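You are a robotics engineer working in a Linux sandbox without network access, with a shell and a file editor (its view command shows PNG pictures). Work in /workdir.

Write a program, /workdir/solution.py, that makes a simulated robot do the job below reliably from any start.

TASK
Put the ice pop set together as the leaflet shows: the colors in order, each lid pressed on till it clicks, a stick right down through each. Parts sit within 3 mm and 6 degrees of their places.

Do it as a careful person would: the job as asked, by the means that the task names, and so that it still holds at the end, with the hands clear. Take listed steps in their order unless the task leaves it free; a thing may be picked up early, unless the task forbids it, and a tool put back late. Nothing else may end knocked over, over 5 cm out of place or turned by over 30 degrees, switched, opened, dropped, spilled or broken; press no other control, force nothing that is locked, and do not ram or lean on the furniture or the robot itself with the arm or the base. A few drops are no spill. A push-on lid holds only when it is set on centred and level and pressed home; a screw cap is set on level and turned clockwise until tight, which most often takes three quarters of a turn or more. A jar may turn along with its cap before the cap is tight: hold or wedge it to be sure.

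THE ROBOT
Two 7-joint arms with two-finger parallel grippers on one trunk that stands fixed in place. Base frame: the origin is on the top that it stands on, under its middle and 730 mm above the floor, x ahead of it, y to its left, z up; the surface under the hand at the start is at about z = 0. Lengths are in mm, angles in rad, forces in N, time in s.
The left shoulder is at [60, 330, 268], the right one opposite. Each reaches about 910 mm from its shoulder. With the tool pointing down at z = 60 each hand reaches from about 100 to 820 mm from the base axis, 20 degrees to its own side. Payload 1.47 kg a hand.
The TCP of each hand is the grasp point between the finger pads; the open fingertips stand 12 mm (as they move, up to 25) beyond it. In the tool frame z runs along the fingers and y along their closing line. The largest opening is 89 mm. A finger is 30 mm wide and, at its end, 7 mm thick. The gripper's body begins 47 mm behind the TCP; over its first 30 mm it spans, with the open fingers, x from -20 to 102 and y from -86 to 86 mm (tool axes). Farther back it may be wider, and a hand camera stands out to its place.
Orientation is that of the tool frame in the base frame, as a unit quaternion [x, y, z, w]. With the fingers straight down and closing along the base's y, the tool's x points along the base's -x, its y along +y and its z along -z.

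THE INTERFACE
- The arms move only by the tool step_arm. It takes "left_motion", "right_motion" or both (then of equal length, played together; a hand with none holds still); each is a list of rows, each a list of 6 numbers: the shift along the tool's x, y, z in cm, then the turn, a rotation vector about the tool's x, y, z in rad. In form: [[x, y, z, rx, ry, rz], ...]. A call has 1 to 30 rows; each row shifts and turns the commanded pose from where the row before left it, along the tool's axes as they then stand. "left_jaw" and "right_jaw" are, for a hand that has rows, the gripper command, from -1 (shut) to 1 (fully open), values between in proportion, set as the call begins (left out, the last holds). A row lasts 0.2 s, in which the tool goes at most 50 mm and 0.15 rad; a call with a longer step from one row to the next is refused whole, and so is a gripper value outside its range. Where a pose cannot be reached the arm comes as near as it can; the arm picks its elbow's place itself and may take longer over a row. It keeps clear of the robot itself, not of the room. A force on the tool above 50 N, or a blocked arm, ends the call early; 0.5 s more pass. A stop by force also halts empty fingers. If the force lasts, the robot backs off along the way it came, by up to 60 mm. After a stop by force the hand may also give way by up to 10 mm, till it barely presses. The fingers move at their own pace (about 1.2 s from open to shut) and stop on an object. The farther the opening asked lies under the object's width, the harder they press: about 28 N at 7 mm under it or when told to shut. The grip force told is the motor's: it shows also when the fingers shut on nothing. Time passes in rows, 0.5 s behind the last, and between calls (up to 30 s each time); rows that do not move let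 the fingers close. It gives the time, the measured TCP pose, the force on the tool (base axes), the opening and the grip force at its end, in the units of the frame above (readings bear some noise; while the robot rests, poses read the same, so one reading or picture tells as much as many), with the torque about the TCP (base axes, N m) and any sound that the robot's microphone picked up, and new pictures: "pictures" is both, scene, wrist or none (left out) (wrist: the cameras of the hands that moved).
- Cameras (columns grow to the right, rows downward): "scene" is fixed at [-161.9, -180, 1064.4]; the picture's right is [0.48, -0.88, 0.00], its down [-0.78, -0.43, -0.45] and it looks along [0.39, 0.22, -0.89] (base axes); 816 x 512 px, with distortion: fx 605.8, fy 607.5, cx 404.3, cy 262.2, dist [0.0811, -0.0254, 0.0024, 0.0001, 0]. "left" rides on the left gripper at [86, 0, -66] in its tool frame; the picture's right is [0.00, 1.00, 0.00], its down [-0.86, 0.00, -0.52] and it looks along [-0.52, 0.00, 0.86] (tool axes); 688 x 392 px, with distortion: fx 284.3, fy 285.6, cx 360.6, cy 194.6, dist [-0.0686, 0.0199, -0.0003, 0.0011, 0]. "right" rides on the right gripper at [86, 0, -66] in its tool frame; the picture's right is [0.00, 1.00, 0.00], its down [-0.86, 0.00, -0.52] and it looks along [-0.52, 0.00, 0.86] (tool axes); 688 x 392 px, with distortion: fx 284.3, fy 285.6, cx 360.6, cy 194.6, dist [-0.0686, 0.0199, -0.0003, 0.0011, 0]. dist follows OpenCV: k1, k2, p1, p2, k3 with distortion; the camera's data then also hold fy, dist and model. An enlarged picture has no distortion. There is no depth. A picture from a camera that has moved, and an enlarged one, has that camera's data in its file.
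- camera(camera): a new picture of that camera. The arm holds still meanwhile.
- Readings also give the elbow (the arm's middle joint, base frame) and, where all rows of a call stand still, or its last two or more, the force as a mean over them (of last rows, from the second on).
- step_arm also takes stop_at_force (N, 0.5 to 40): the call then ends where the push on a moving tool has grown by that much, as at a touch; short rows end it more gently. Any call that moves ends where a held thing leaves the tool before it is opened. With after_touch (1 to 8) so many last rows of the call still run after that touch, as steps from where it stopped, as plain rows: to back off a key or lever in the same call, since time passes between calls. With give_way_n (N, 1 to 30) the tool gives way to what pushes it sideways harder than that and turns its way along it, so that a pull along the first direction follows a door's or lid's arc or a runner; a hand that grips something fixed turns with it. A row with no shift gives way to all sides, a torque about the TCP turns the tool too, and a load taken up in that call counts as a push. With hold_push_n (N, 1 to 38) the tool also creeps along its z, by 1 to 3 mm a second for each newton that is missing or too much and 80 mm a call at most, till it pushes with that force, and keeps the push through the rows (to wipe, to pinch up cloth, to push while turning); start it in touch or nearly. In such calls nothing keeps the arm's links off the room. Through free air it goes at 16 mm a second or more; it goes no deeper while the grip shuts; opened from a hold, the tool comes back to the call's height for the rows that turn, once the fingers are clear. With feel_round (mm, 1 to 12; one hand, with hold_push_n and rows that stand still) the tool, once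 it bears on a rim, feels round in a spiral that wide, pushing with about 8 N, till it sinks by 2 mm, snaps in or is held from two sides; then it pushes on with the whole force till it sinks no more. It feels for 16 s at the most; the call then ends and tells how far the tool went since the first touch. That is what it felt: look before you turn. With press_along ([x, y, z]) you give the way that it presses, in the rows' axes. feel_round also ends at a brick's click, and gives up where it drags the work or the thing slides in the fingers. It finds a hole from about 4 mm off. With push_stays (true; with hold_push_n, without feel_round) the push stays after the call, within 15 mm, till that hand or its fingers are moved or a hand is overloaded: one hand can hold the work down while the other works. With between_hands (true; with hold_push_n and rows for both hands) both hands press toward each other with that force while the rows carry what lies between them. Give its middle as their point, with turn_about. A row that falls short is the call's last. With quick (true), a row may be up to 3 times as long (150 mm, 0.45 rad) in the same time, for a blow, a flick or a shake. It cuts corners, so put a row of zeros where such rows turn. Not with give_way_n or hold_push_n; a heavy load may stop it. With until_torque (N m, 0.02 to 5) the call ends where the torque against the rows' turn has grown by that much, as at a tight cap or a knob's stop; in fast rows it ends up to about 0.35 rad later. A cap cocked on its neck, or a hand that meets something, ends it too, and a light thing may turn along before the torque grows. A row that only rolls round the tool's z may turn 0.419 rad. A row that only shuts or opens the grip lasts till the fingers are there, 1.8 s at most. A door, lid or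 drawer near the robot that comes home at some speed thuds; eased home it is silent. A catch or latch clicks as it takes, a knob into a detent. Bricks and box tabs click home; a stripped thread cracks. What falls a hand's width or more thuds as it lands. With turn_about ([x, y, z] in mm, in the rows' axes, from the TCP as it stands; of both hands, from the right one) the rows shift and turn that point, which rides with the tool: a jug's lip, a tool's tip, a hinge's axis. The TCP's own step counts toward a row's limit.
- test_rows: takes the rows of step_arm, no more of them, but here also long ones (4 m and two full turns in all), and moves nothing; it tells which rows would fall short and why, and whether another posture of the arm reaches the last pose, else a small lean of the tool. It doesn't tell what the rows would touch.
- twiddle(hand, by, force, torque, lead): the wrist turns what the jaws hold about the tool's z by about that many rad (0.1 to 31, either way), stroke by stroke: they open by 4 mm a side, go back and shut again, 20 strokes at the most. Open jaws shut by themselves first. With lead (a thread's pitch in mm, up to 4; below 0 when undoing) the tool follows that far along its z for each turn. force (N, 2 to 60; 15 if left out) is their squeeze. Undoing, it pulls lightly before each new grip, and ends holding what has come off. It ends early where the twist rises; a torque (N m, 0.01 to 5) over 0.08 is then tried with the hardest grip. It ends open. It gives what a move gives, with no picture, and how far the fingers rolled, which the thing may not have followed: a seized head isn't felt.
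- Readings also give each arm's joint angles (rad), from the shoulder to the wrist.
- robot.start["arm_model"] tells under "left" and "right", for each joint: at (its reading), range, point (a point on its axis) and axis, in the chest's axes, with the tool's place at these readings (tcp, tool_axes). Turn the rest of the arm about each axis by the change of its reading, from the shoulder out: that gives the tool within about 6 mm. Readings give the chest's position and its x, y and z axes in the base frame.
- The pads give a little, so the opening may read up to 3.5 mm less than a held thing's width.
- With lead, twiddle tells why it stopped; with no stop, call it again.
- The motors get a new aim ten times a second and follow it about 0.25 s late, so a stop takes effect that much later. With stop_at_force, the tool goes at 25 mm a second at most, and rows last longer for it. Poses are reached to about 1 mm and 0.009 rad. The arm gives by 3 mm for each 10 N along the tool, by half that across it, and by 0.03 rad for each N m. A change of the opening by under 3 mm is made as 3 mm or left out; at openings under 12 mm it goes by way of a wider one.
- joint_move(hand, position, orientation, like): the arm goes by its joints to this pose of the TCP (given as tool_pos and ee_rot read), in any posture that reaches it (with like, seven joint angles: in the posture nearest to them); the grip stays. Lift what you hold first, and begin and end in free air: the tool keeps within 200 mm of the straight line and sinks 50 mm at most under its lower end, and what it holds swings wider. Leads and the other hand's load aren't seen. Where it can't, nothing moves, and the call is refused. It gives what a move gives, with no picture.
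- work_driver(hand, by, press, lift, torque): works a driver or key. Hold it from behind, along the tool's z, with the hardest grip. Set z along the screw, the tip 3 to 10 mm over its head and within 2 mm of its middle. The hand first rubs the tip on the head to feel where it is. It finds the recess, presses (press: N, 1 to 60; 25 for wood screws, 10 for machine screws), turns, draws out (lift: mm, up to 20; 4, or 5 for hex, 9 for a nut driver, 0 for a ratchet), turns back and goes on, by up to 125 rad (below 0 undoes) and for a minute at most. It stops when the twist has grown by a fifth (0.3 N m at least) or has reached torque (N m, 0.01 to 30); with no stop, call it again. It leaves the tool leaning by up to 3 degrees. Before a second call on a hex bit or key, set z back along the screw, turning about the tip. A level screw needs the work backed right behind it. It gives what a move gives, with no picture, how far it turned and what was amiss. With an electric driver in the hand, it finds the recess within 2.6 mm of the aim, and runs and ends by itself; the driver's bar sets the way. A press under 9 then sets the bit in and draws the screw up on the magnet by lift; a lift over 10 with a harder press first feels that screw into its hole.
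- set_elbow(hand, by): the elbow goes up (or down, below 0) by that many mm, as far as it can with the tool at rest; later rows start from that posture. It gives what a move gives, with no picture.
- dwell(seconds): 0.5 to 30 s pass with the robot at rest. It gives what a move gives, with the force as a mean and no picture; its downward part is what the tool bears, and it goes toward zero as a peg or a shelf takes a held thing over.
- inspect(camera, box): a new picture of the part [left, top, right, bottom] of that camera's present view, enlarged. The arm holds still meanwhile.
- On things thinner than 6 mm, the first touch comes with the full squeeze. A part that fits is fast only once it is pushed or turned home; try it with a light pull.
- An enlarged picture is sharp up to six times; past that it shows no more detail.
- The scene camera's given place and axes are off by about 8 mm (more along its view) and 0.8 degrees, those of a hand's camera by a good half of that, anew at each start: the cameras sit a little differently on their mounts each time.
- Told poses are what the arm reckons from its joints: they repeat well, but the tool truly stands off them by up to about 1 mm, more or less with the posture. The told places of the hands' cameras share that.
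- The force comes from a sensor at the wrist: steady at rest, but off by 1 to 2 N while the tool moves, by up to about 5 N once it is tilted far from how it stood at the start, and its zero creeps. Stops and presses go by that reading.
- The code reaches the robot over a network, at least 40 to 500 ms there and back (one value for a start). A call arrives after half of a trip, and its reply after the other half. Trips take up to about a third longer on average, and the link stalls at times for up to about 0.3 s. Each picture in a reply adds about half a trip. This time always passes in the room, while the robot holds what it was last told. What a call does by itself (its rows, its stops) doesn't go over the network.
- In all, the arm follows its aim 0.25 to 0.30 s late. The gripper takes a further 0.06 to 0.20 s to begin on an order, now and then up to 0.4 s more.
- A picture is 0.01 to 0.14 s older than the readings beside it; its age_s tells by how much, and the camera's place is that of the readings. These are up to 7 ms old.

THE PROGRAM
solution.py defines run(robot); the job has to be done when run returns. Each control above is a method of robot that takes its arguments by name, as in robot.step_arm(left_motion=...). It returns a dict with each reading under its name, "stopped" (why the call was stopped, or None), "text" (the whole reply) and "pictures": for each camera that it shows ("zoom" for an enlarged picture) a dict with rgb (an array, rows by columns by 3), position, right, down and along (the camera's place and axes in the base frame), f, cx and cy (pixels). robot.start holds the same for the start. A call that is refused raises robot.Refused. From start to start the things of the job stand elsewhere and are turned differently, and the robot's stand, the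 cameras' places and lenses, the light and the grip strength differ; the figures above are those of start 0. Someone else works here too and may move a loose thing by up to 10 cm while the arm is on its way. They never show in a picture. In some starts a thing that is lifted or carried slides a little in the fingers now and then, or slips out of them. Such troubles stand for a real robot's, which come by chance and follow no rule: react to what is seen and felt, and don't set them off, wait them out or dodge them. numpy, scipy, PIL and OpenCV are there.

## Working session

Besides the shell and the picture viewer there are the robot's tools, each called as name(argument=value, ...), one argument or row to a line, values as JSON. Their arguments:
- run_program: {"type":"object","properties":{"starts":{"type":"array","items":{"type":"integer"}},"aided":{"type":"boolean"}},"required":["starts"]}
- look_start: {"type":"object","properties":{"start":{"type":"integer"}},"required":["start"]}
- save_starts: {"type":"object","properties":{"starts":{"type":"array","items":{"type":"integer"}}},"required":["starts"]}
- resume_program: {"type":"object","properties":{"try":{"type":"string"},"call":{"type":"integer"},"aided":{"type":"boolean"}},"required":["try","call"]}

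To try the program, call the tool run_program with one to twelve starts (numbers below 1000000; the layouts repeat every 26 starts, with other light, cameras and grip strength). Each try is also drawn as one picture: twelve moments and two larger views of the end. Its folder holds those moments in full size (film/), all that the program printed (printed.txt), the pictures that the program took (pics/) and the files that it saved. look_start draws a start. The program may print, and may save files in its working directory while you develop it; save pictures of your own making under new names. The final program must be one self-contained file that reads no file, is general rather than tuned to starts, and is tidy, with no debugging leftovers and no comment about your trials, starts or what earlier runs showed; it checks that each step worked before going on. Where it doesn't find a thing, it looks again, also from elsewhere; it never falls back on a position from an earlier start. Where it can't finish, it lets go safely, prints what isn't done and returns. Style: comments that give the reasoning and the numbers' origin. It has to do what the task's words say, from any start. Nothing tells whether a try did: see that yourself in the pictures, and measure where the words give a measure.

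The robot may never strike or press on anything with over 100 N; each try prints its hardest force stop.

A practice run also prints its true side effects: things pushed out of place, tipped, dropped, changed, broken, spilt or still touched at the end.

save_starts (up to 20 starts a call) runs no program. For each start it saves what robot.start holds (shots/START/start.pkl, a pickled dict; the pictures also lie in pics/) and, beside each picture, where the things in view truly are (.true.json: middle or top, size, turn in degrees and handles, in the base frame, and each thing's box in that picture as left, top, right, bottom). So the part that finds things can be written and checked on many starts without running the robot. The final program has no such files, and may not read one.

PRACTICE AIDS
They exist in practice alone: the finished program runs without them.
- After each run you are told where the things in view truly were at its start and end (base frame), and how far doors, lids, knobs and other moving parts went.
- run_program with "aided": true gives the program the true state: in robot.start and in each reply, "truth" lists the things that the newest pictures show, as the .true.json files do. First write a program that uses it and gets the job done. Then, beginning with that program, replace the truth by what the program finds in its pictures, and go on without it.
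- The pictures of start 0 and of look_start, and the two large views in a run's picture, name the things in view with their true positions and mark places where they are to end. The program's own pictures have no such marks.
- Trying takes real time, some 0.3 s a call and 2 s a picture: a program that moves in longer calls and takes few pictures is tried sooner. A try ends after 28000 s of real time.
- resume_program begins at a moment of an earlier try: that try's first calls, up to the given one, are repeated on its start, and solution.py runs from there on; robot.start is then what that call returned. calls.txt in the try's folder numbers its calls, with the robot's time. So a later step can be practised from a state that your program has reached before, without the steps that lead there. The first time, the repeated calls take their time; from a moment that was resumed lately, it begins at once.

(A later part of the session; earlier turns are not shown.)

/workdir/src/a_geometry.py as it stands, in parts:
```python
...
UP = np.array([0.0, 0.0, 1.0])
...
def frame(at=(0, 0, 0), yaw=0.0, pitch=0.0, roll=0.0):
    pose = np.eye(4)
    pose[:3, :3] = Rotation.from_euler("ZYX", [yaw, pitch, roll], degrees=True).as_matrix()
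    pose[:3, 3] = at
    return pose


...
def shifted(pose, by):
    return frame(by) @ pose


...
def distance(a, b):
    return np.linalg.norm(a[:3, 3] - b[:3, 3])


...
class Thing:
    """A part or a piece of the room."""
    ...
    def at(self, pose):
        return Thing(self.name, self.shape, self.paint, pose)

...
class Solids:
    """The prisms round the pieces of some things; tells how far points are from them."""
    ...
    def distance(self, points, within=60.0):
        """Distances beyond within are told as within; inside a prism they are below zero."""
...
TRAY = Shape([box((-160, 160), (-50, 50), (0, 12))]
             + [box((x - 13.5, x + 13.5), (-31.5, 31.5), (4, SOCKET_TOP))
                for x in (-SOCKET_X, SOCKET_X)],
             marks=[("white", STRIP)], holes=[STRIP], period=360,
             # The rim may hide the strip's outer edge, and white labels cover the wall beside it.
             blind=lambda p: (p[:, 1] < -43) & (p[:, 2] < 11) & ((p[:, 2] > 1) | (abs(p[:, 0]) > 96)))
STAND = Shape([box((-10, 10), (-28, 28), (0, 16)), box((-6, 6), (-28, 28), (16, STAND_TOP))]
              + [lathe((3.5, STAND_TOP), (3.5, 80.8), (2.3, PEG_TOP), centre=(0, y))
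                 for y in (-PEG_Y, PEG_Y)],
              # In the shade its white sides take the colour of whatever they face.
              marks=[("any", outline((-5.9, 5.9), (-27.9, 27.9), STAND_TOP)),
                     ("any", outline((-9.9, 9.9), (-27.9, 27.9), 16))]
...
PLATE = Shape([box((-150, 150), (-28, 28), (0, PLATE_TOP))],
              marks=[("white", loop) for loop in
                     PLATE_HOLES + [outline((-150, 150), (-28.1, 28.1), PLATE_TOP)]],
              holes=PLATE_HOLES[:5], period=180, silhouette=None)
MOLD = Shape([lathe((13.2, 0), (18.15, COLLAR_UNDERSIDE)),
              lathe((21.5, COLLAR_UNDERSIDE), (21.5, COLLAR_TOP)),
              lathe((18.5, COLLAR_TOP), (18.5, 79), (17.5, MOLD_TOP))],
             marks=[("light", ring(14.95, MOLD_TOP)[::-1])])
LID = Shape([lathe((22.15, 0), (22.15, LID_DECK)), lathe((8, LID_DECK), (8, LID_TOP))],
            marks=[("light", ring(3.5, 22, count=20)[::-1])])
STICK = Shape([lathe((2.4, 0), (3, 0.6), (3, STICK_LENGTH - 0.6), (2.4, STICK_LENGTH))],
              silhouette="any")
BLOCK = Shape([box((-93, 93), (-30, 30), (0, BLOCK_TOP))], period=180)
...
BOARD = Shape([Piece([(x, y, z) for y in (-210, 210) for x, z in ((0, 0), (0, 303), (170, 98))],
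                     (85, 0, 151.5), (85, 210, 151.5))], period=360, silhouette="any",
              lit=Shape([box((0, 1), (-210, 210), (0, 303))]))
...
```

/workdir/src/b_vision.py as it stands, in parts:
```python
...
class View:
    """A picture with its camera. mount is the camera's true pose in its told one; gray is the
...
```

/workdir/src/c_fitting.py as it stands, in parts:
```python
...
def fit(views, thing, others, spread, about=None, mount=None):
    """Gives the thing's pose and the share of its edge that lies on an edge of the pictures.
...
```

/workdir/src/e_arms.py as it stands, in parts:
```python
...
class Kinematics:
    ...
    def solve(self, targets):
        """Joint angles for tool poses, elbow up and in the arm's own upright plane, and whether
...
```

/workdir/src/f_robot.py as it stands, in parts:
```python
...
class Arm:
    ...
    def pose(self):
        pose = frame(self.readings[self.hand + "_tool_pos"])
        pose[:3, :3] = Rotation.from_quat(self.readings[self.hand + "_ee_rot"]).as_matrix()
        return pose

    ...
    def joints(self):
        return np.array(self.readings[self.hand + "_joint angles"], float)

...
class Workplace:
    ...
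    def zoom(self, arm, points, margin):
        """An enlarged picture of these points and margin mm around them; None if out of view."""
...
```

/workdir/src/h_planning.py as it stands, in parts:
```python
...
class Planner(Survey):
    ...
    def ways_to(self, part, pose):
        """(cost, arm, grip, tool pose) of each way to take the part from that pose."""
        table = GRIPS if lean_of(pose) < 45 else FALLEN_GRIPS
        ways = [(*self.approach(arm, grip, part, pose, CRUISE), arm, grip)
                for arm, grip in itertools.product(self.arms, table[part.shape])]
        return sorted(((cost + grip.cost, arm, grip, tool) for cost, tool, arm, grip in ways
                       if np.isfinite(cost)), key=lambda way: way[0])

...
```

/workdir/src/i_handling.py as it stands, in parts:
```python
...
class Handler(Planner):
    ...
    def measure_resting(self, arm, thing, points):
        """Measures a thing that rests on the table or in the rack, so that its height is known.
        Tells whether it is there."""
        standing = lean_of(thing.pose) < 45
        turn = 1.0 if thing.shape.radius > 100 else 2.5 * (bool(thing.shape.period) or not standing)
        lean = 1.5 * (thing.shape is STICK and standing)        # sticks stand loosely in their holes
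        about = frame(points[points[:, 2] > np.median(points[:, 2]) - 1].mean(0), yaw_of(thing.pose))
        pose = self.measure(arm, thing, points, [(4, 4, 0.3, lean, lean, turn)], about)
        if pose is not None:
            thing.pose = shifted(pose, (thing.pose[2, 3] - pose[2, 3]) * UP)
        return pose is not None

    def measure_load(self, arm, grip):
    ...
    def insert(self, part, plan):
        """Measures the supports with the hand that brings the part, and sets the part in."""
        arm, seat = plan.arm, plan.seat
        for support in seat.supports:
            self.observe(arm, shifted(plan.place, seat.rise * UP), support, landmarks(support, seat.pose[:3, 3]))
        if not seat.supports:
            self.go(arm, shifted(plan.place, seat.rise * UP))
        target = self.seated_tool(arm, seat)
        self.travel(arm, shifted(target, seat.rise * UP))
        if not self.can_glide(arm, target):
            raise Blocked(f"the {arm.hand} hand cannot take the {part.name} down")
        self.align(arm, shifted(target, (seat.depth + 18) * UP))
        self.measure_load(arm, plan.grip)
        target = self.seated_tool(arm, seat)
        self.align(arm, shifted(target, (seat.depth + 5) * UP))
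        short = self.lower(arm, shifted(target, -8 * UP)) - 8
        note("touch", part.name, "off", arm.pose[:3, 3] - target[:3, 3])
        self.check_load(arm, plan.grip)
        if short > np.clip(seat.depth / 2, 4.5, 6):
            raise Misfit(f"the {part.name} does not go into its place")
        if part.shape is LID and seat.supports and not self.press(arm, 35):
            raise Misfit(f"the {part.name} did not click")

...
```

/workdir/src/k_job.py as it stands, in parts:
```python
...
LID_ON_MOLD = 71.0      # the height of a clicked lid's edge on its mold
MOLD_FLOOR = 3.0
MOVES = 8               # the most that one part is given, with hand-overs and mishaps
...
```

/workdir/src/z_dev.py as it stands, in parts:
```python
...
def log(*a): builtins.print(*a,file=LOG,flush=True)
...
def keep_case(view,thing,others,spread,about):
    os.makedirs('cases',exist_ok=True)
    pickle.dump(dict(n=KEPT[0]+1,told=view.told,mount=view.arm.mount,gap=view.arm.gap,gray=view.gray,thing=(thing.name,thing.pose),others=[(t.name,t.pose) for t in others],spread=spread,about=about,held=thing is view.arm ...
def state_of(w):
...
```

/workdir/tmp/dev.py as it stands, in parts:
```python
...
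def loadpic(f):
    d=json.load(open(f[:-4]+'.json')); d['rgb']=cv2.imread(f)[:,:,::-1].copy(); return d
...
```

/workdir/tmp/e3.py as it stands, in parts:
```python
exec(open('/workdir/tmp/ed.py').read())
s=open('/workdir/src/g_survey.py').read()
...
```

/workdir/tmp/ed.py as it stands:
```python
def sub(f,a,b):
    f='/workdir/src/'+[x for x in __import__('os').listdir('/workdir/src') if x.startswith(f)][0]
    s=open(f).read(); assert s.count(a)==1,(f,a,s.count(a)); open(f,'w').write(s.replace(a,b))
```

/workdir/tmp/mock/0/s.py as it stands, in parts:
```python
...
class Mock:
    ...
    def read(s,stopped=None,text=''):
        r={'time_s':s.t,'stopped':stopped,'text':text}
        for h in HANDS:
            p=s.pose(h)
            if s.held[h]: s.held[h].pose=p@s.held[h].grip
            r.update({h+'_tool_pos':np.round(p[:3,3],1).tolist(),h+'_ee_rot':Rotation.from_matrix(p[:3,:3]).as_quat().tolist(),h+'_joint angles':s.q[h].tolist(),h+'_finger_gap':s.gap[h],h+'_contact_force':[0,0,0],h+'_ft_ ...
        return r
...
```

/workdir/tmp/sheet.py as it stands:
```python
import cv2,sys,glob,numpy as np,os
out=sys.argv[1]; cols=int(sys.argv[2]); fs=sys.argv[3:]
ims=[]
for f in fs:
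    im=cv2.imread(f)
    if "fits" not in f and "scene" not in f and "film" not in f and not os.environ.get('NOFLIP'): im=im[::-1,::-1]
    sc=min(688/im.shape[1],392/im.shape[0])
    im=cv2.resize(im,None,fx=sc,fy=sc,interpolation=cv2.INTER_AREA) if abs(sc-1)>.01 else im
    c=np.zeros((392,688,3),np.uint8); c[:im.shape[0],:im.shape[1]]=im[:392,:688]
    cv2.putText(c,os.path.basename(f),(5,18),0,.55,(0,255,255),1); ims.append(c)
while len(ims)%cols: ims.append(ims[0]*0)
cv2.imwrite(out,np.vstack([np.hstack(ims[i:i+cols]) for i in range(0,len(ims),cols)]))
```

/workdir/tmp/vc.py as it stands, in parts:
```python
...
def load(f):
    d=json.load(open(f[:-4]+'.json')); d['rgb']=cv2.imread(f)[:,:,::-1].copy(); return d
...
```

```bash
cd /workdir && cat > tmp/seg.sh <<'EOF'
#!/bin/bash
# seg.sh RUN FROM TO : compact log between call numbers
awk -v a=$2 -v b=$3 '/^   #[0-9]+/{n=substr($1,2)+0} n>=a&&n<=b' /workdir/runs/$1/log.txt | grep -v "inspect\|test_rows every\|CHECKPOINT" | sed -E "s/\{.*\}//; s/ q \[[^]]*\]/$Q/; s/stopped in row.*force/STOP/; s/ t=[0-9.]+//; s/-0\.0/0/g; s/\.0([] ,])/\1/g; s/, / /g; s/^ +//; s/ +$//" | awk '/^fit picture/{printf " <%s>",$3;next}{printf "\n%s",$0}' | cut -c1-${W:-150}; echo
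EOF
chmod +x tmp/seg.sh; tmp/seg.sh 026_start4 114 164
```

```text
measure stand share 0.92 pose [290 15.6 36.3 -96.4 -0.1 -0.3] change [-0.9 0.7 -0.3 0.2 0 0] <11>
#115 step_ l [291.9 18 90.1] F [0.2 -0.8 -0.3] gap 12
#116 step_ l [292.4 17.7 71.1] F [-0.1 0.1 1.1] gap 12  STOP on the tool changed by as much as w
#117 step_ l [292.6 17.5 71] F [0 -0.2 0.8] gap 12  STOP on the tool changed by as much as w
touch stand off [0.64 -0.24 -0.12]
#118 step_ l [292.6 17.5 71] F [-0.1 -0.8 0.1] gap 22.1
#119 step_ l [292.8 18 145.9] F [-0.2 -0.5 -0.1] gap 22.1
measure stand share 0.93 pose [291.5 16.9 4 -96.5 0 0] change [-0.4 -0.7 0 0 0 0] <12>
placed stand off seat [-0.4 0.1 0 0.1 0 0] in tray [137.6 0.1 4 0.1 0 0]
PLAN rack plate right tilt 0 width 56 cost 2.82  [418.6 160.6 23.1 89.5 0 -180] [307.3 154 95.1 83.4 0 180]
#121 step_ r [21.9 -546.5 539.5] F [0 -0.2 -0.3] gap 72.5
vantage rack plate [0 0 0] 0.85 28.84
#122 joint l [453.1 314 285.3] F [-0.2 -0.7 0] gap 22.1
#123 joint l [281.4 582.5 425.5] F [0.1 -0.7 0.1] gap 22.1
#124 joint l [22 546 540.1] F [-0.2 -0.7 -0.3] gap 22.1
#125 joint r [323.2 -626.1 454.8] F [0 -0.2 0.1] gap 72.5
#126 joint r [591 -304.7 313.1] F [0 0.2 0] gap 72.5
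#127 joint r [418.3 159.9 131.8] F [0.1 0.1 0.5] gap 72.5
measure rack plate share 0.99 pose [419 160.7 0.5 89.4 0 0] change [0.1 -0.3 0.5 -0.1 0 0] <13>
#130 joint r [419 161 131.1] F [0.1 0 -0.1] gap 72.5
#132 step_ r [418.8 160 37.6] F [0.1 -0.1 0] gap 72.5
#133 step_ r [419.3 160.7 38] F [0.1 -0.1 0.1] gap 72.5
measure rack plate share 0.93 pose [420.9 144.2 0.8 89.3 0 0] change [-16.6 -2.1 0.8 -0.1 0 0] <14>
#135 step_ r [421 144.1 38.3] F [0.1 0.1 0.1] gap 72.5
#136 step_ r [420.9 143.9 22.3] F [0.1 0 -0.1] gap 72.5
#137 step_ r [420.9 144 22.8] F [0 -0.1 0.2] gap 55.9
#138 step_ r [420.7 144.9 122.7] F [0.1 -0.2 -0.8] gap 55.9
measure rack plate share 0.91 pose [420.3 144.9 100.9 89.4 0 0] change [-0.1 -0.5 -1 -0.1 0 0] <15>
vantage stand [70 -70 0] 0.71 33.43
#140 joint r [386.1 215.4 143.8] F [0 -0.3 -1.2] gap 55.9
measure stand share 0.71 pose [321.7 292.1 4 -96.6 0 0] change [-0.8 -1.6 0 -0.1 0 0] <16>
vantage stand [35 70 0] 0.30 33.43
#143 joint l [209.3 590.1 400.5] F [0 0.1 -0.1] gap 22.1
#144 joint r [241.5 196.3 144.2] F [0.2 0.3 -0.5] gap 55.9
measure stand share 0.81 pose [290 17 4 -94.8 0 0] change [0.1 -1.5 0 1.7 0 0] <17>
#147 joint r [306.2 154.1 142.5] F [0.4 -0.2 -1.1] gap 55.9
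#149 step_ r [306.1 154.3 126] F [0 0 -0.6] gap 55.9
measure rack plate share 0.88 pose [305.6 154.7 104.4 83.4 0.1 0.1] change [0.3 -0.2 -0.2 0.2 0.1 0.1] <18>
#151 step_ r [306.4 154.8 113] F [0 0 -0.8] gap 55.9
#152 step_ r [307.2 154.4 87.1] F [-0.5 -0.2 2.9] gap 55.9
touch rack plate off [0.89 0.24 -6.48]
#153 step_ r [306.9 154.3 85] F [-0.2 0 0.3] gap 66.5
#154 step_ r [306.6 153.4 132] F [0.2 -0.1 0.1] gap 66.5
measure rack plate share 0.27 pose [316.2 169.3 71.8 81.3 0 0] change [15.7 -7.6 -0.2 -1.9 0 0] <19>
vantage rack plate [0 0 0] 0.85 27.29
#156 joint r [306.6 153.4 131.9] F [-0.1 -0.1 0.2] gap 66.5
measure rack plate share 0.26 pose [316.2 169.2 71.8 81.3 0 0] change [15.6 -7.6 -0.2 -2 0 0] <20>
vantage rack plate [35 0 50] 0.76 40.00
#159 joint r [310.2 188.4 181.7] F [-0.1 0 0.2] gap 66.5
measure rack plate share 0.32 pose [314.4 167.9 71.9 82.2 0 0] change [14.1 -6 -0.1 -1.1 0 0] <21>
vantage rack plate [70 0 0] 0.75 27.29
#162 joint r [313.9 222.4 131.2] F [-0.1 0 0.2] gap 66.5
measure rack plate share 0.28 pose [302.4 144.7 72 86.6 0 0] change [-10.4 3.1 0 3.3 0 0] <22>
TROUBLE the rack plate is not where it was
```

View /workdir/runs/026_start4/film.png

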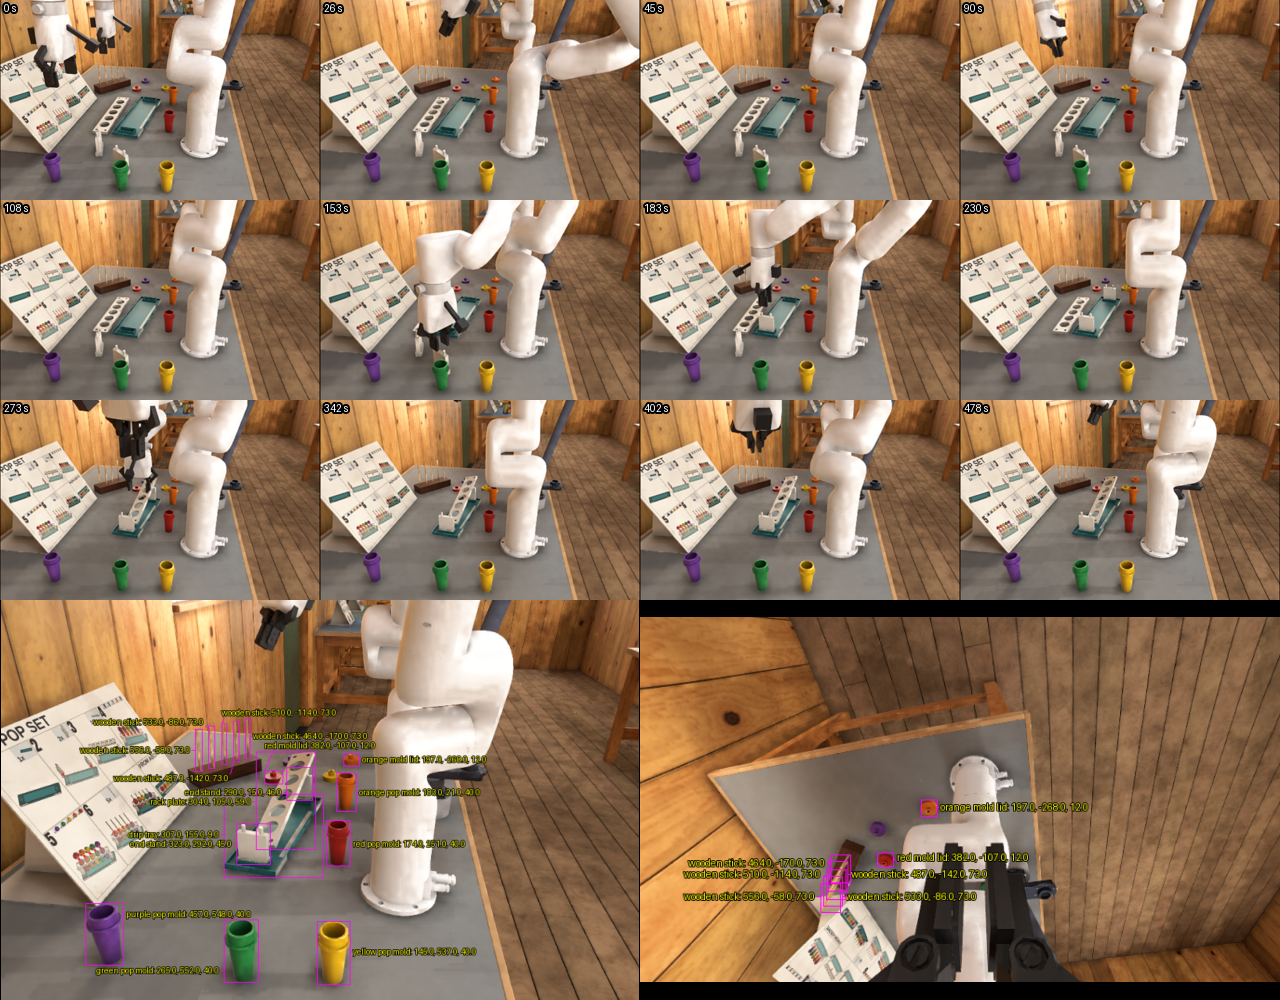

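```bash
cd /workdir && cat >> tmp/dev.py <<'EOF'
def note(*a): pass
def mkthing(n,p):
    sh={'leaflet':(BOARD,'white'),'tray':(TRAY,'teal'),'stick block':(BLOCK,'brown'),'rack plate':(PLATE,'white'),'stand':(STAND,'white'),'stick':(STICK,'wood')}.get(n) or ({'mold':MOLD,'lid':LID}[n.split()[1]],n.split()[0])
    return Thing(n,*sh,pose=p)
_J={}
def load_case(run,n):
    c=pickle.load(open(f'/workdir/runs/{run}/cases/{n:03d}.pkl','rb'))
    if run not in _J: _J[run]={f:json.load(open(f)) for f in glob.glob(f'/workdir/runs/{run}/pics/*zoom.json')}
    f=min(_J[run],key=lambda f:np.linalg.norm(np.array(_J[run][f]['position'])-c['told'][:3,3])+1e-4*abs(_J[run][f]['f']-c.get('f',0)))
    v=View(loadpic(f[:-5]+'.png'),c['mount'],c['gap'],c['gray'])
    return v,mkthing(*c['thing']),[mkthing(*o) for o in c['others']],c
EOF
sed -i 's/told=view.told,mount/f=view.focal[0],told=view.told,mount/' src/z_dev.py
cat > tmp/t1.py <<'EOF'
exec(open('/workdir/tmp/dev.py').read())
for run in ('026_start4','026_start1','026_start2'):
  for n in range(13,20):
    v,t,o,c=load_case(run,n)
    if t.shape is not PLATE: continue
    p,s=fit([v],t,Solids(o),c['spread'],c['about'])
    print(run,n,c['held'],round(s,2),[round(float(fit([v],t.at(p@frame((50*k,0,0))),Solids(o),(1,1,.3,0,0,.2))[1]),2) for k in (-2,-1,0,1,2)])
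EOF
python tmp/t1.py; python tmp/sheet.py tmp/a.png 2 runs/026_start4/fits/01{4,5}.jpg
```

```text
026_start4 13 False 0.99 [0.82, 0.98, 0.99, 0.93, 0.81]
026_start4 14 False 0.93 [0.83, 1.0, 0.93, 0.88, 0.77]
026_start4 15 True 0.91 [0.78, 0.97, 0.91, 0.91, 0.74]
026_start4 18 True 0.88 [0.76, 0.95, 0.88, 0.88, 0.74]
026_start4 19 False 0.27 [0.28, 0.28, 0.27, 0.24, 0.25]
026_start1 13 False 0.96 [0.79, 0.91, 0.96, 0.96, 0.81]
026_start1 14 False 0.94 [0.8, 0.82, 0.95, 0.94, 0.8]
026_start1 15 True 0.79 [0.68, 0.71, 0.79, 0.77, 0.68]
026_start1 16 True 0.79 [0.68, 0.71, 0.79, 0.77, 0.68]
026_start1 19 True 0.74 [0.62, 0.65, 0.74, 0.71, 0.65]
026_start2 13 False 0.99 [0.83, 0.99, 0.99, 0.94, 0.83]
026_start2 14 False 0.99 [0.85, 0.99, 0.99, 0.88, 0.83]
026_start2 15 True 0.83 [0.68, 0.81, 0.83, 0.77, 0.78]
026_start2 18 True 0.82 [0.66, 0.78, 0.82, 0.75, 0.75]
026_start2 19 False 0.97 [0.83, 0.97, 0.97, 0.88, 0.82]
```

```bash
cd /workdir && cat > tmp/e4.py <<'EOF'
exec(open('/workdir/tmp/ed.py').read())
sub('i','''        if pose is not None:
            thing.pose = shifted(pose, (thing.pose[2, 3] - pose[2, 3]) * UP)
        return pose is not None
''','''        # The plate's holes repeat, so a close look cannot tell how far it has been moved.
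        if pose is None or (thing is self.plate and distance(pose, thing.pose) > 8):
            return False
        thing.pose = shifted(pose, (thing.pose[2, 3] - pose[2, 3]) * UP)
        return True
''')
sub('i','''        if short > np.clip(seat.depth / 2, 4.5, 6):''','''        if abs(short) > 4:      # on a rim or a peg it stops at least 7 mm short''')
sub('k','MOLD_FLOOR = 3.0','MOLD_FLOOR = 4.0')
EOF
python tmp/e4.py; Q='&' W=220 tmp/seg.sh 026_start3 70 76; cat > tmp/off.py <<'EOF'
# offline workplace from a checkpoint
exec(open('/workdir/tmp/dev.py').read())
def offline(path,cls=None):
    S=pickle.load(open(path,'rb'))
    class R:
        class Refused(Exception): pass
        start=dict(S['start'])
    R.start.update(S['readings'])
    w=(cls or Assembly)(R); w.sides=S['sides']
    for t,(n,p,s) in zip(w.things,S['things']): t.pose,t.seated=p,s
    for t,(b,f) in zip(w.things,S.get('more',[])): t.base,t.former=b and w.things[b],f
    w.stands=[w.things[k] for k in S['stands']]; w.floor=85
    d=os.path.dirname(path)
    for a,m in zip(w.arms,S['mounts']):
        a.mount=m; a.view=View(loadpic(sorted(glob.glob(d+'/pics/*_%s.png'%a.hand))[-1]),m,10)
    return w
def P(p): return np.round(np.r_[p[:3,3],Rotation.from_matrix(p[:3,:3]).as_euler('ZYX',degrees=True)]).astype(int).tolist()
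EOF
cat > tmp/t1.py <<'EOF'
exec(open('/workdir/tmp/off.py').read())
w=offline('/workdir/runs/026_start3/cp_071.pkl')
print([(n.round(2)[:2],round(p),s) for n,p,s in w.sides]); print([(t.name[:8],P(t.pose)[:4]) for t in [w.board,w.tray,*w.stands]])
st=min(w.stands,key=lambda s:s.pose[0,3])
for c,a,g,t in w.ways_to(st,st.pose): print(round(c),a.hand,g.width,g.tilt,P(t),a.kinematics.solve(t)[0].round(2),a.joints.round(2))
EOF
python tmp/t1.py
```

```text
calibrate left rack plate 4 0.98 [359.6 -41.7 1 135.8 0 0] [3.4 -3.1 4 0.3 0.4 -0.7]
identify leaflet 0.74 0.66 [484.3 19.8 0 42.2 30 0]
identify tray 0.81 0.63 [306.6 -136.5 0 -45.6 0 0]
identify stick block 0.73 0.47 [604.1 -244.1 0 -29.8 0 0]
identify rack plate 0.77 0.93 [359.7 -41.9 0 135.7 0 0]
identify red mold 0.83 0.66 [106.1 198.9 0 0 0 0]
identify orange mold 0.75 0.53 [181.9 -179.2 0 0 0 0]
identify yellow mold 0.83 0.65 [221.3 149.6 0 0 0 0]
identify green mold 0.77 0.53 [64 -179.7 0 0 0 0]
identify purple mold 0.75 0.68 [141.8 62.7 0 0 0 0]
identify red lid 0.87 0.63 [406.8 -329.1 0 0 0 0]
identify orange lid 0.80 0.72 [397.5 -526.7 0 0 0 0]
identify yellow lid 0.86 0.59 [459.5 -390.4 0 0 0 0]
identify green lid 0.77 0.75 [243.9 -249.7 0 0 0 0]
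identify purple lid 0.86 0.57 [564.7 -412.1 0 0 0 0]
identify stand 0.85 0.66 [308.7 111.7 0 59.4 0 0]
identify stand 0.43 0.63 [-115.4 162 0 52.7 0 0]
PLAN stand left tilt 15 width 12 cost 13.93  [-114.6 161.3 70 -37.3 -15 180] [210.9 -37.2 74 44.4 -15 180]
#72 step_ l [353.5 -11.5 264.7] F [-0.1 0.1 -0.2] gap 28.1 q [0.89 09 03 2.03 0 1.2 2.61]
vantage stand [0 0 0] 0.85 30.49
vantage stand [0 -70 0] 0.75 33.93
vantage stand [-50 0 50] 0.75 40.00
TROUBLE the left hand cannot get a view of the stand
#73 step_ l [353.5 -11.5 264.7] F [-0.2 0.1 -0.1] gap 28.1 q [0.89 09 03 2.03 0 1.2 2.61]
#74 step_ l [353.5 -11.5 264.7] F [-0.2 0.1 -0.1] gap 28.1 q [0.89 09 03 2.03 0 1.2 2.61]
PLAN stand left tilt -15 width 12 cost 14.92  [-114.6 161.3 70 142.7 15 -180] [209.3 -38.7 74 44.4 15 180]
#75 step_ l [353.5 -11.5 264.7] F [-0.2 0 0.1] gap 28.1 q [0.89 09 03 2.03 0 1.2 2.61]
vantage stand [0 0 0] 0.85 30.52
vantage stand [35 0 50] 0.76 35.45
vantage stand [0 70 0] 0.75 33.93
TROUBLE the left hand cannot get a view of the stand
#76 step_ l [353.5 -11.5 264.7] F [-0.3 0.2 0] gap 28.1 q [0.89 09 03 2.03 0 1.2 2.61]

[(array([0.71, 0.71]), 589, np.True_), (array([-0.71,  0.71]), 330, np.True_), (array([-0.71, -0.71]), 229, np.True_), (array([ 0.71, -0.71]), 901, np.True_)]
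[('leaflet', [484, 20, 0, 42]), ('tray', [307, -137, 0, -46]), ('stand', [309, 112, 0, 59]), ('stand', [-115, 162, 0, 53])]
14 left 12 15 [-115, 161, 70, -37, -15, 180] [[ 2.54 -0.42  0.    2.96 -0.38  0.73  2.19]] [ 0.89 -0.09 -0.03  2.03 -0.    1.2   2.61]
14 left 56 -15 [-114, 164, 70, -127, 15, -180] [[ 2.35 -0.27  0.    2.81  0.04  0.87  0.1 ]] [ 0.89 -0.09 -0.03  2.03 -0.    1.2   2.61]
15 left 12 -15 [-115, 161, 70, 143, 15, -180] [[ 2.54 -0.42  0.    2.96 -0.38  0.73 -0.96]] [ 0.89 -0.09 -0.03  2.03 -0.    1.2   2.61]
19 left 12 30 [-118, 164, 71, -37, -30, 180] [[ 2.73 -0.25  0.    2.84 -0.58  0.92  2.52]] [ 0.89 -0.09 -0.03  2.03 -0.    1.2   2.61]
20 left 12 -30 [-118, 164, 71, 143, 30, -180] [[ 2.73 -0.25  0.    2.84 -0.58  0.92 -0.62]] [ 0.89 -0.09 -0.03  2.03 -0.    1.2   2.61]
24 left 56 -30 [-116, 161, 71, -127, 30, -180] [[ 2.33 -0.03  0.    2.57  0.06  1.12  0.07]] [ 0.89 -0.09 -0.03  2.03 -0.    1.2   2.61]
```

```bash
cd /workdir && ls && wc -l src/*.py && cat build.sh && cat src/e_arms.py
```

```text
build.sh
lib0.py
pics
probe.py
runs
shots
solution.py
src
start0
tmp
   298 src/a_geometry.py
   222 src/b_vision.py
   163 src/c_fitting.py
    85 src/d_finding.py
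   221 src/e_arms.py
   247 src/f_robot.py
   204 src/g_survey.py
   159 src/h_planning.py
   282 src/i_handling.py
    87 src/k_job.py
    74 src/z_dev.py
  2042 total
#!/bin/bash
cd /workdir; cat src/[a-y]_*.py src/z_dev.py $1 > solution.py; python -m pyflakes solution.py 2>/dev/null; python -c "import ast;ast.parse(open('solution.py').read())"; wc -l solution.py


# ---------------------------------------------------------------------------------------------
# The arms: kinematics, clearance and ways through the room
# ---------------------------------------------------------------------------------------------

JOINT_MARGIN = 0.06     # rad kept from each joint's ends, so that small corrections still fit
ROOM_MARGIN = 14.0      # what the arm's links keep from everything, over what the fingers keep
TRAVEL_MARGIN = 28.0    # on long moves, which the robot does not follow exactly

# The stand between the arms: the camera mast's bracket, its foot and its leaning pole.
MAST = [Thing("robot", Shape([box((-130, 74), (-29, 29), (55, 97)), lathe((50, 0), (50, 60))]),
              pose=np.eye(4)),
        capsule((5, 0, 95), (-190, 0, 700), 28)]
# An arm's foot, column and shoulder, and the plugs at its back.
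COLUMN = Shape([lathe((64, 0), (64, 14)), lathe((50, 14), (50, 200)), lathe((85, 200), (85, 325)),
                box((-100, -40), (-32, 32), (10, 60))])
# The robot keeps each arm about 30 mm from the other, as test_rows tells.
ARM_MARGIN = 30.0
COLUMN_KEEP_OUT = Shape([lathe((72, 0), (72, 50)), lathe((50 + ARM_MARGIN, 50), (50 + ARM_MARGIN, 175)),
                         lathe((85 + ARM_MARGIN, 175), (85 + ARM_MARGIN, 345)), COLUMN.pieces[-1]])


def hand_balls(gap):
    """(x, y, z, radius) of balls that fill the hand, in the tool frame. All but the fingers
    are made larger than they are by part of the room's margin."""
    tip, half = fingertip_reach(gap), gap / 2
    balls = []
    for side in (-1, 1):
        balls += [(x, side * (half + 3.5), tip - back, 3.5)
                  for x in (-11.5, -4, 4, 11.5) for back in (3.5, 11, 19, 28)]
        balls += [(x, side * (half + 6), tip - back, 7) for x in (-6, 6) for back in (22, 34)]
        balls += [(0, side * (half + 6), tip - 48, 16), (0, side * (half + 16), tip - 64, 20),
                  (0, side * max(half + 16, 45), -66, 26), (0, side * 34, -88, 36)]
    balls += [(0, 0, -70, 26), (-18, 0, -108, 44), (0, 0, -150, 50), (0, 0, -195, 52),
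              (86, 0, -67, 24), (72, 0, -98, 22), (50, 0, -128, 24)]
    return np.array(balls, float)


def load_balls(shape, grip):
    """Balls that fill a held part, in the tool frame."""
    balls = []
    for piece in shape.pieces:
        half = piece.size[:3] + piece.size[3] * np.array([1, 1, 0])
        radius = max(half.min(), 8.0) if piece.size[3] == 0 else piece.size[3]
        spans = np.maximum(half - radius, 0)
        axes = [np.linspace(-span, span, 1 + int(np.ceil(2 * span / max(1.5 * radius, 15))))
                for span in spans]
        balls += [(*carry(grip, piece.middle + offset), radius) for offset in itertools.product(*axes)]
    return np.array(balls)


class Kinematics:
    """One arm's joints, for many postures at once."""

    # The links' radii round the lines between the joints; their housings stand out to one side.
    UPPER_ARM, ELBOW, FOREARM, WRIST = 80.0, 95.0, 65.0, 62.0

    def __init__(self, start, hand):
        model = start["arm_model"][hand]
        chest = frame(start["chest position"])
        chest[:3, :3] = np.array(start["chest axes"]).T
        self.zero = np.array(model["at"])
        self.low, self.high = np.array(model["range"]).T + [[JOINT_MARGIN], [-JOINT_MARGIN]]
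        self.points = carry(chest, model["point"])
        self.axes = unit(np.array(model["axis"]) @ chest[:3, :3].T)
        tool = frame(model["tcp"])
        tool[:3, :3] = Rotation.from_matrix(np.array(model["tool_axes"]).T).as_matrix()
        self.tool = chest @ tool
        self.shoulder = self.points[0]
        foot = frame(self.shoulder - 268 * UP)
        self.column, self.keep_out = Thing("robot", COLUMN, pose=foot), Thing("robot", COLUMN_KEEP_OUT, pose=foot)

    def forward(self, joints):
        """The tool's poses, and the joints' points and axes, for rows of joint angles."""
        joints = np.atleast_2d(joints)
        turn, shift = np.tile(np.eye(3), (len(joints), 1, 1)), np.zeros((len(joints), 3))
        points, axes = [], []
        for point, axis, angle in zip(self.points, self.axes, (joints - self.zero).T):
            points.append(turn @ point + shift)
            axes.append(turn @ axis)
            cross = np.cross(np.eye(3), axis)
            turn = turn @ (np.eye(3) + np.sin(angle)[:, None, None] * cross
                           + (1 - np.cos(angle))[:, None, None] * (cross @ cross))
            shift = points[-1] - turn @ point
        poses = np.tile(np.eye(4), (len(joints), 1, 1))
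        poses[:, :3, :3], poses[:, :3, 3] = turn, shift
        return poses @ self.tool, np.stack(points, 1), np.stack(axes, 1)

    def solve(self, targets):
        """Joint angles for tool poses, elbow up and in the arm's own upright plane, and whether
        each is reached within the joints' ranges."""
        targets = np.array(targets).reshape(-1, 4, 4)
        wrists = targets[:, :3, 3] - 247 * targets[:, :3, 2] - self.shoulder
        joints = np.tile([0, 0.1, 0, 1.8, 0, 1.2, 0], (len(targets), 1))
        joints[:, 0] = np.arctan2(wrists[:, 1], wrists[:, 0]) * np.sign(self.axes[0, 2])
        poses, _, axes = self.forward(joints)
        roll = poses[:, :3, :3].transpose(0, 2, 1) @ targets[:, :3, :3]
        joints[:, 6] = (np.arctan2(roll[:, 1, 0] - roll[:, 0, 1], roll[:, 0, 0] + roll[:, 1, 1])
                        * np.sign((axes[:, 6] * poses[:, :3, 2]).sum(1)))
        free = [0, 1, 3, 4, 5, 6]
        busy = np.arange(len(targets))
        for _ in range(25):
            poses, points, axes = self.forward(joints[busy])
            error = np.c_[(targets[busy, :3, 3] - poses[:, :3, 3]) / 300,
                          np.cross(poses[:, :3, :3], targets[busy, :3, :3], axis=1).sum(2) / 2]
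            slope = np.concatenate([np.cross(axes, poses[:, None, :3, 3] - points) / 300, axes], 2)[:, free]
            step = np.linalg.solve(slope @ slope.transpose(0, 2, 1) + 1e-3 * np.eye(6),
                                   slope @ error[..., None])[..., 0]
            joints[np.ix_(busy, free)] += step / np.maximum(abs(step).max(1, keepdims=True) / 0.4, 1)
            busy = busy[abs(error).max(1) > 5e-4]
            if not len(busy):
                break
        joints[:, [0, 6]] = wrapped(joints[:, [0, 6]], 2 * np.pi)
        reached = ((joints > self.low) & (joints < self.high)).all(1) & (joints[:, 3] > 0.55)   # not stretched out
        reached[busy] = False
        return joints, reached

    def skeleton(self, joints):
        """Tool poses, and the line from the shoulder over the elbow to the flange."""
        poses, points, axes = self.forward(joints)
        away = unit(((points[:, 4] - points[:, 3]) * axes[:, 4]).sum(1, keepdims=True) * axes[:, 4])
        return poses, np.stack([points[:, 1], points[:, 2], points[:, 3], points[:, 4] - 250 * away,
                                points[:, 4], poses[:, :3, 3] - 235 * poses[:, :3, 2]], 1)

    def links(self, joints, keep_out=False):
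        """The arm as things, or the space that the other arm has to leave to it. The last three
        are its wrist and hand."""
        (pose,), (line,) = self.skeleton(joints)
        body, camera, tcp = carry(pose, [(0, 0, -60), (86, 0, -67), (0, 0, 0)])
        links = [(line[0], line[1], self.UPPER_ARM), (line[2], line[3], self.ELBOW - 15),
                 (line[3], line[4], self.FOREARM), (line[4], line[5], self.WRIST),
                 (line[5], body, 75), (camera, tcp, 35)]
        return ([self.keep_out if keep_out else self.column]
                + [capsule(start, end, radius + keep_out * ARM_MARGIN / 2) for start, end, radius in links])


class Room:
    """What one arm has to keep clear of, with the hand open by gap and these balls as its load.
    The hand also keeps above the level floor."""

    def __init__(self, kinematics, things, walls, gap, load=(), floor=0.0):
        self.kinematics, self.walls, self.floor = kinematics, walls, floor
        self.solids, self.column = Solids(things), Solids([kinematics.column])
        self.balls = np.vstack([hand_balls(gap), np.reshape(load, (-1, 4))])

    def clearance(self, joints, grasping=False):
        """The least distance in each posture. Grasping fingers may come close to the table."""
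        kin = self.kinematics
        poses, line = kin.skeleton(joints)
        hand = self.balls[:, :3] @ poses[:, :3, :3].transpose(0, 2, 1) + poses[:, None, :3, 3]
        links = [(0, 1, 0.4, kin.UPPER_ARM), (0, 1, 0.7, kin.UPPER_ARM), (0, 1, 1, kin.UPPER_ARM),
                 (2, 3, 0, kin.ELBOW), (2, 3, 1, kin.FOREARM), (3, 4, 0.33, kin.FOREARM),
                 (3, 4, 0.67, kin.FOREARM), (4, 5, 0, kin.WRIST), (4, 5, 1, kin.WRIST)]
        arm = np.stack([line[:, a] + share * (line[:, b] - line[:, a]) for a, b, share, _ in links], 1)
        centres = np.concatenate([arm, hand], 1)
        radii = np.r_[[link[3] + ROOM_MARGIN for link in links], self.balls[:, 3]]
        gaps = np.empty(centres.shape[:2])
        for group in (radii > 30, radii <= 30):
            gaps[:, group] = self.solids.distance(centres[:, group], radii[group].max() + 40)
        gaps -= radii
        for normal, place in self.walls:
            gaps = np.minimum(gaps, place - ROOM_MARGIN - centres @ normal - radii)
        height = centres[..., 2] - radii
        height[:, len(links):] -= self.floor
        gaps = np.minimum(gaps, np.where(grasping & (radii < 10) & (height > 0.5), np.inf, height))
        upper = line[:, 1:2] - line[:, :1]
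        share = np.clip(((hand - line[:, :1]) * upper).sum(2) / (upper ** 2).sum(2), 0, 1)
        own = np.minimum(np.linalg.norm(hand - line[:, :1] - share[..., None] * upper, axis=2) - 60,
                         self.column.distance(hand, 100)) - self.balls[:, 3]
        return np.minimum(np.minimum(gaps.min(1), own.min(1)), 40.0)

    def way(self, start, goal, margin, attempt):
        """Postures to pass on the way from start to goal, each reached from the last by turning
        the joints evenly; None if there is no such way. It is the shortest way through a net
        of postures above and around the two, whose links are tested as they are needed."""
        kin = self.kinematics
        ends = self.clearance([start, goal])
        targets = []
        for pose in kin.forward([start, goal])[0]:
            outward = unit((pose[:3, 3] - kin.shoulder) * (1, 1, 0))
            targets += [shifted(pose, rise * UP + out * outward)
                        for rise in (0, 60, 130, 220) for out in (0, -70, 70) if rise or out]
        near, reached = kin.solve(targets)
        nodes = [start, goal, *near[reached]]
        high = kin.solve([tool_down(kin.shoulder + (radius, 0, z - kin.shoulder[2]), 180)
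                          for radius, z in ((290, 330), (400, 300), (330, 440))])[0]
        for share, roll, posture in itertools.product((0, 0.25, 0.5, 0.75, 1), (0, 0.5, 1), high):
            nodes.append(np.r_[start[0] + start[2] + share * (goal[0] - start[0] - start[2]),
                               posture[1:6], start[6] + roll * (goal[6] - start[6])])
        nodes = np.array(nodes)
        lengths = np.linalg.norm((nodes[:, None] - nodes) * (1, 1, 0.7, 0.8, 0.4, 0.4, 0.25), axis=2) + 0.25
        if attempt:
            lengths *= 1 + np.random.default_rng(attempt).random(lengths.shape)
            lengths[0, 1] = np.inf
        tight = 2 + np.flatnonzero(self.clearance(nodes[2:]) < min(margin, ends.min()))
        lengths[tight] = lengths[:, tight] = np.inf
        tested = set()
        for _ in range(150):
            costs, before = dijkstra(np.where(np.isfinite(lengths), lengths, 0), indices=0,
                                     return_predecessors=True)
            if not np.isfinite(costs[1]):
                return None
            chain = [1]
            while chain[0]:
                chain.insert(0, before[chain[0]])
            for a, b in zip(chain, chain[1:]):
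                if (a, b) not in tested:
                    share = np.linspace(0, 1, 6 + int(abs(nodes[b] - nodes[a]).max() / 0.06))
                    postures = nodes[a] + share[:, None] * (nodes[b] - nodes[a])
                    # Near its two ends the way may be as tight as they are.
                    places = kin.forward(np.vstack([start, goal, postures]))[0][:, :3, 3]
                    away = np.linalg.norm(places[2:, None] - places[:2], axis=2)
                    need = np.minimum((ends - 3 + 0.1 * away).min(1), margin)
                    if (self.clearance(postures) < need).any():
                        lengths[a, b] = np.inf
                        break
                    tested.add((a, b))
            else:
                return list(nodes[chain[1:]])
        return None
```

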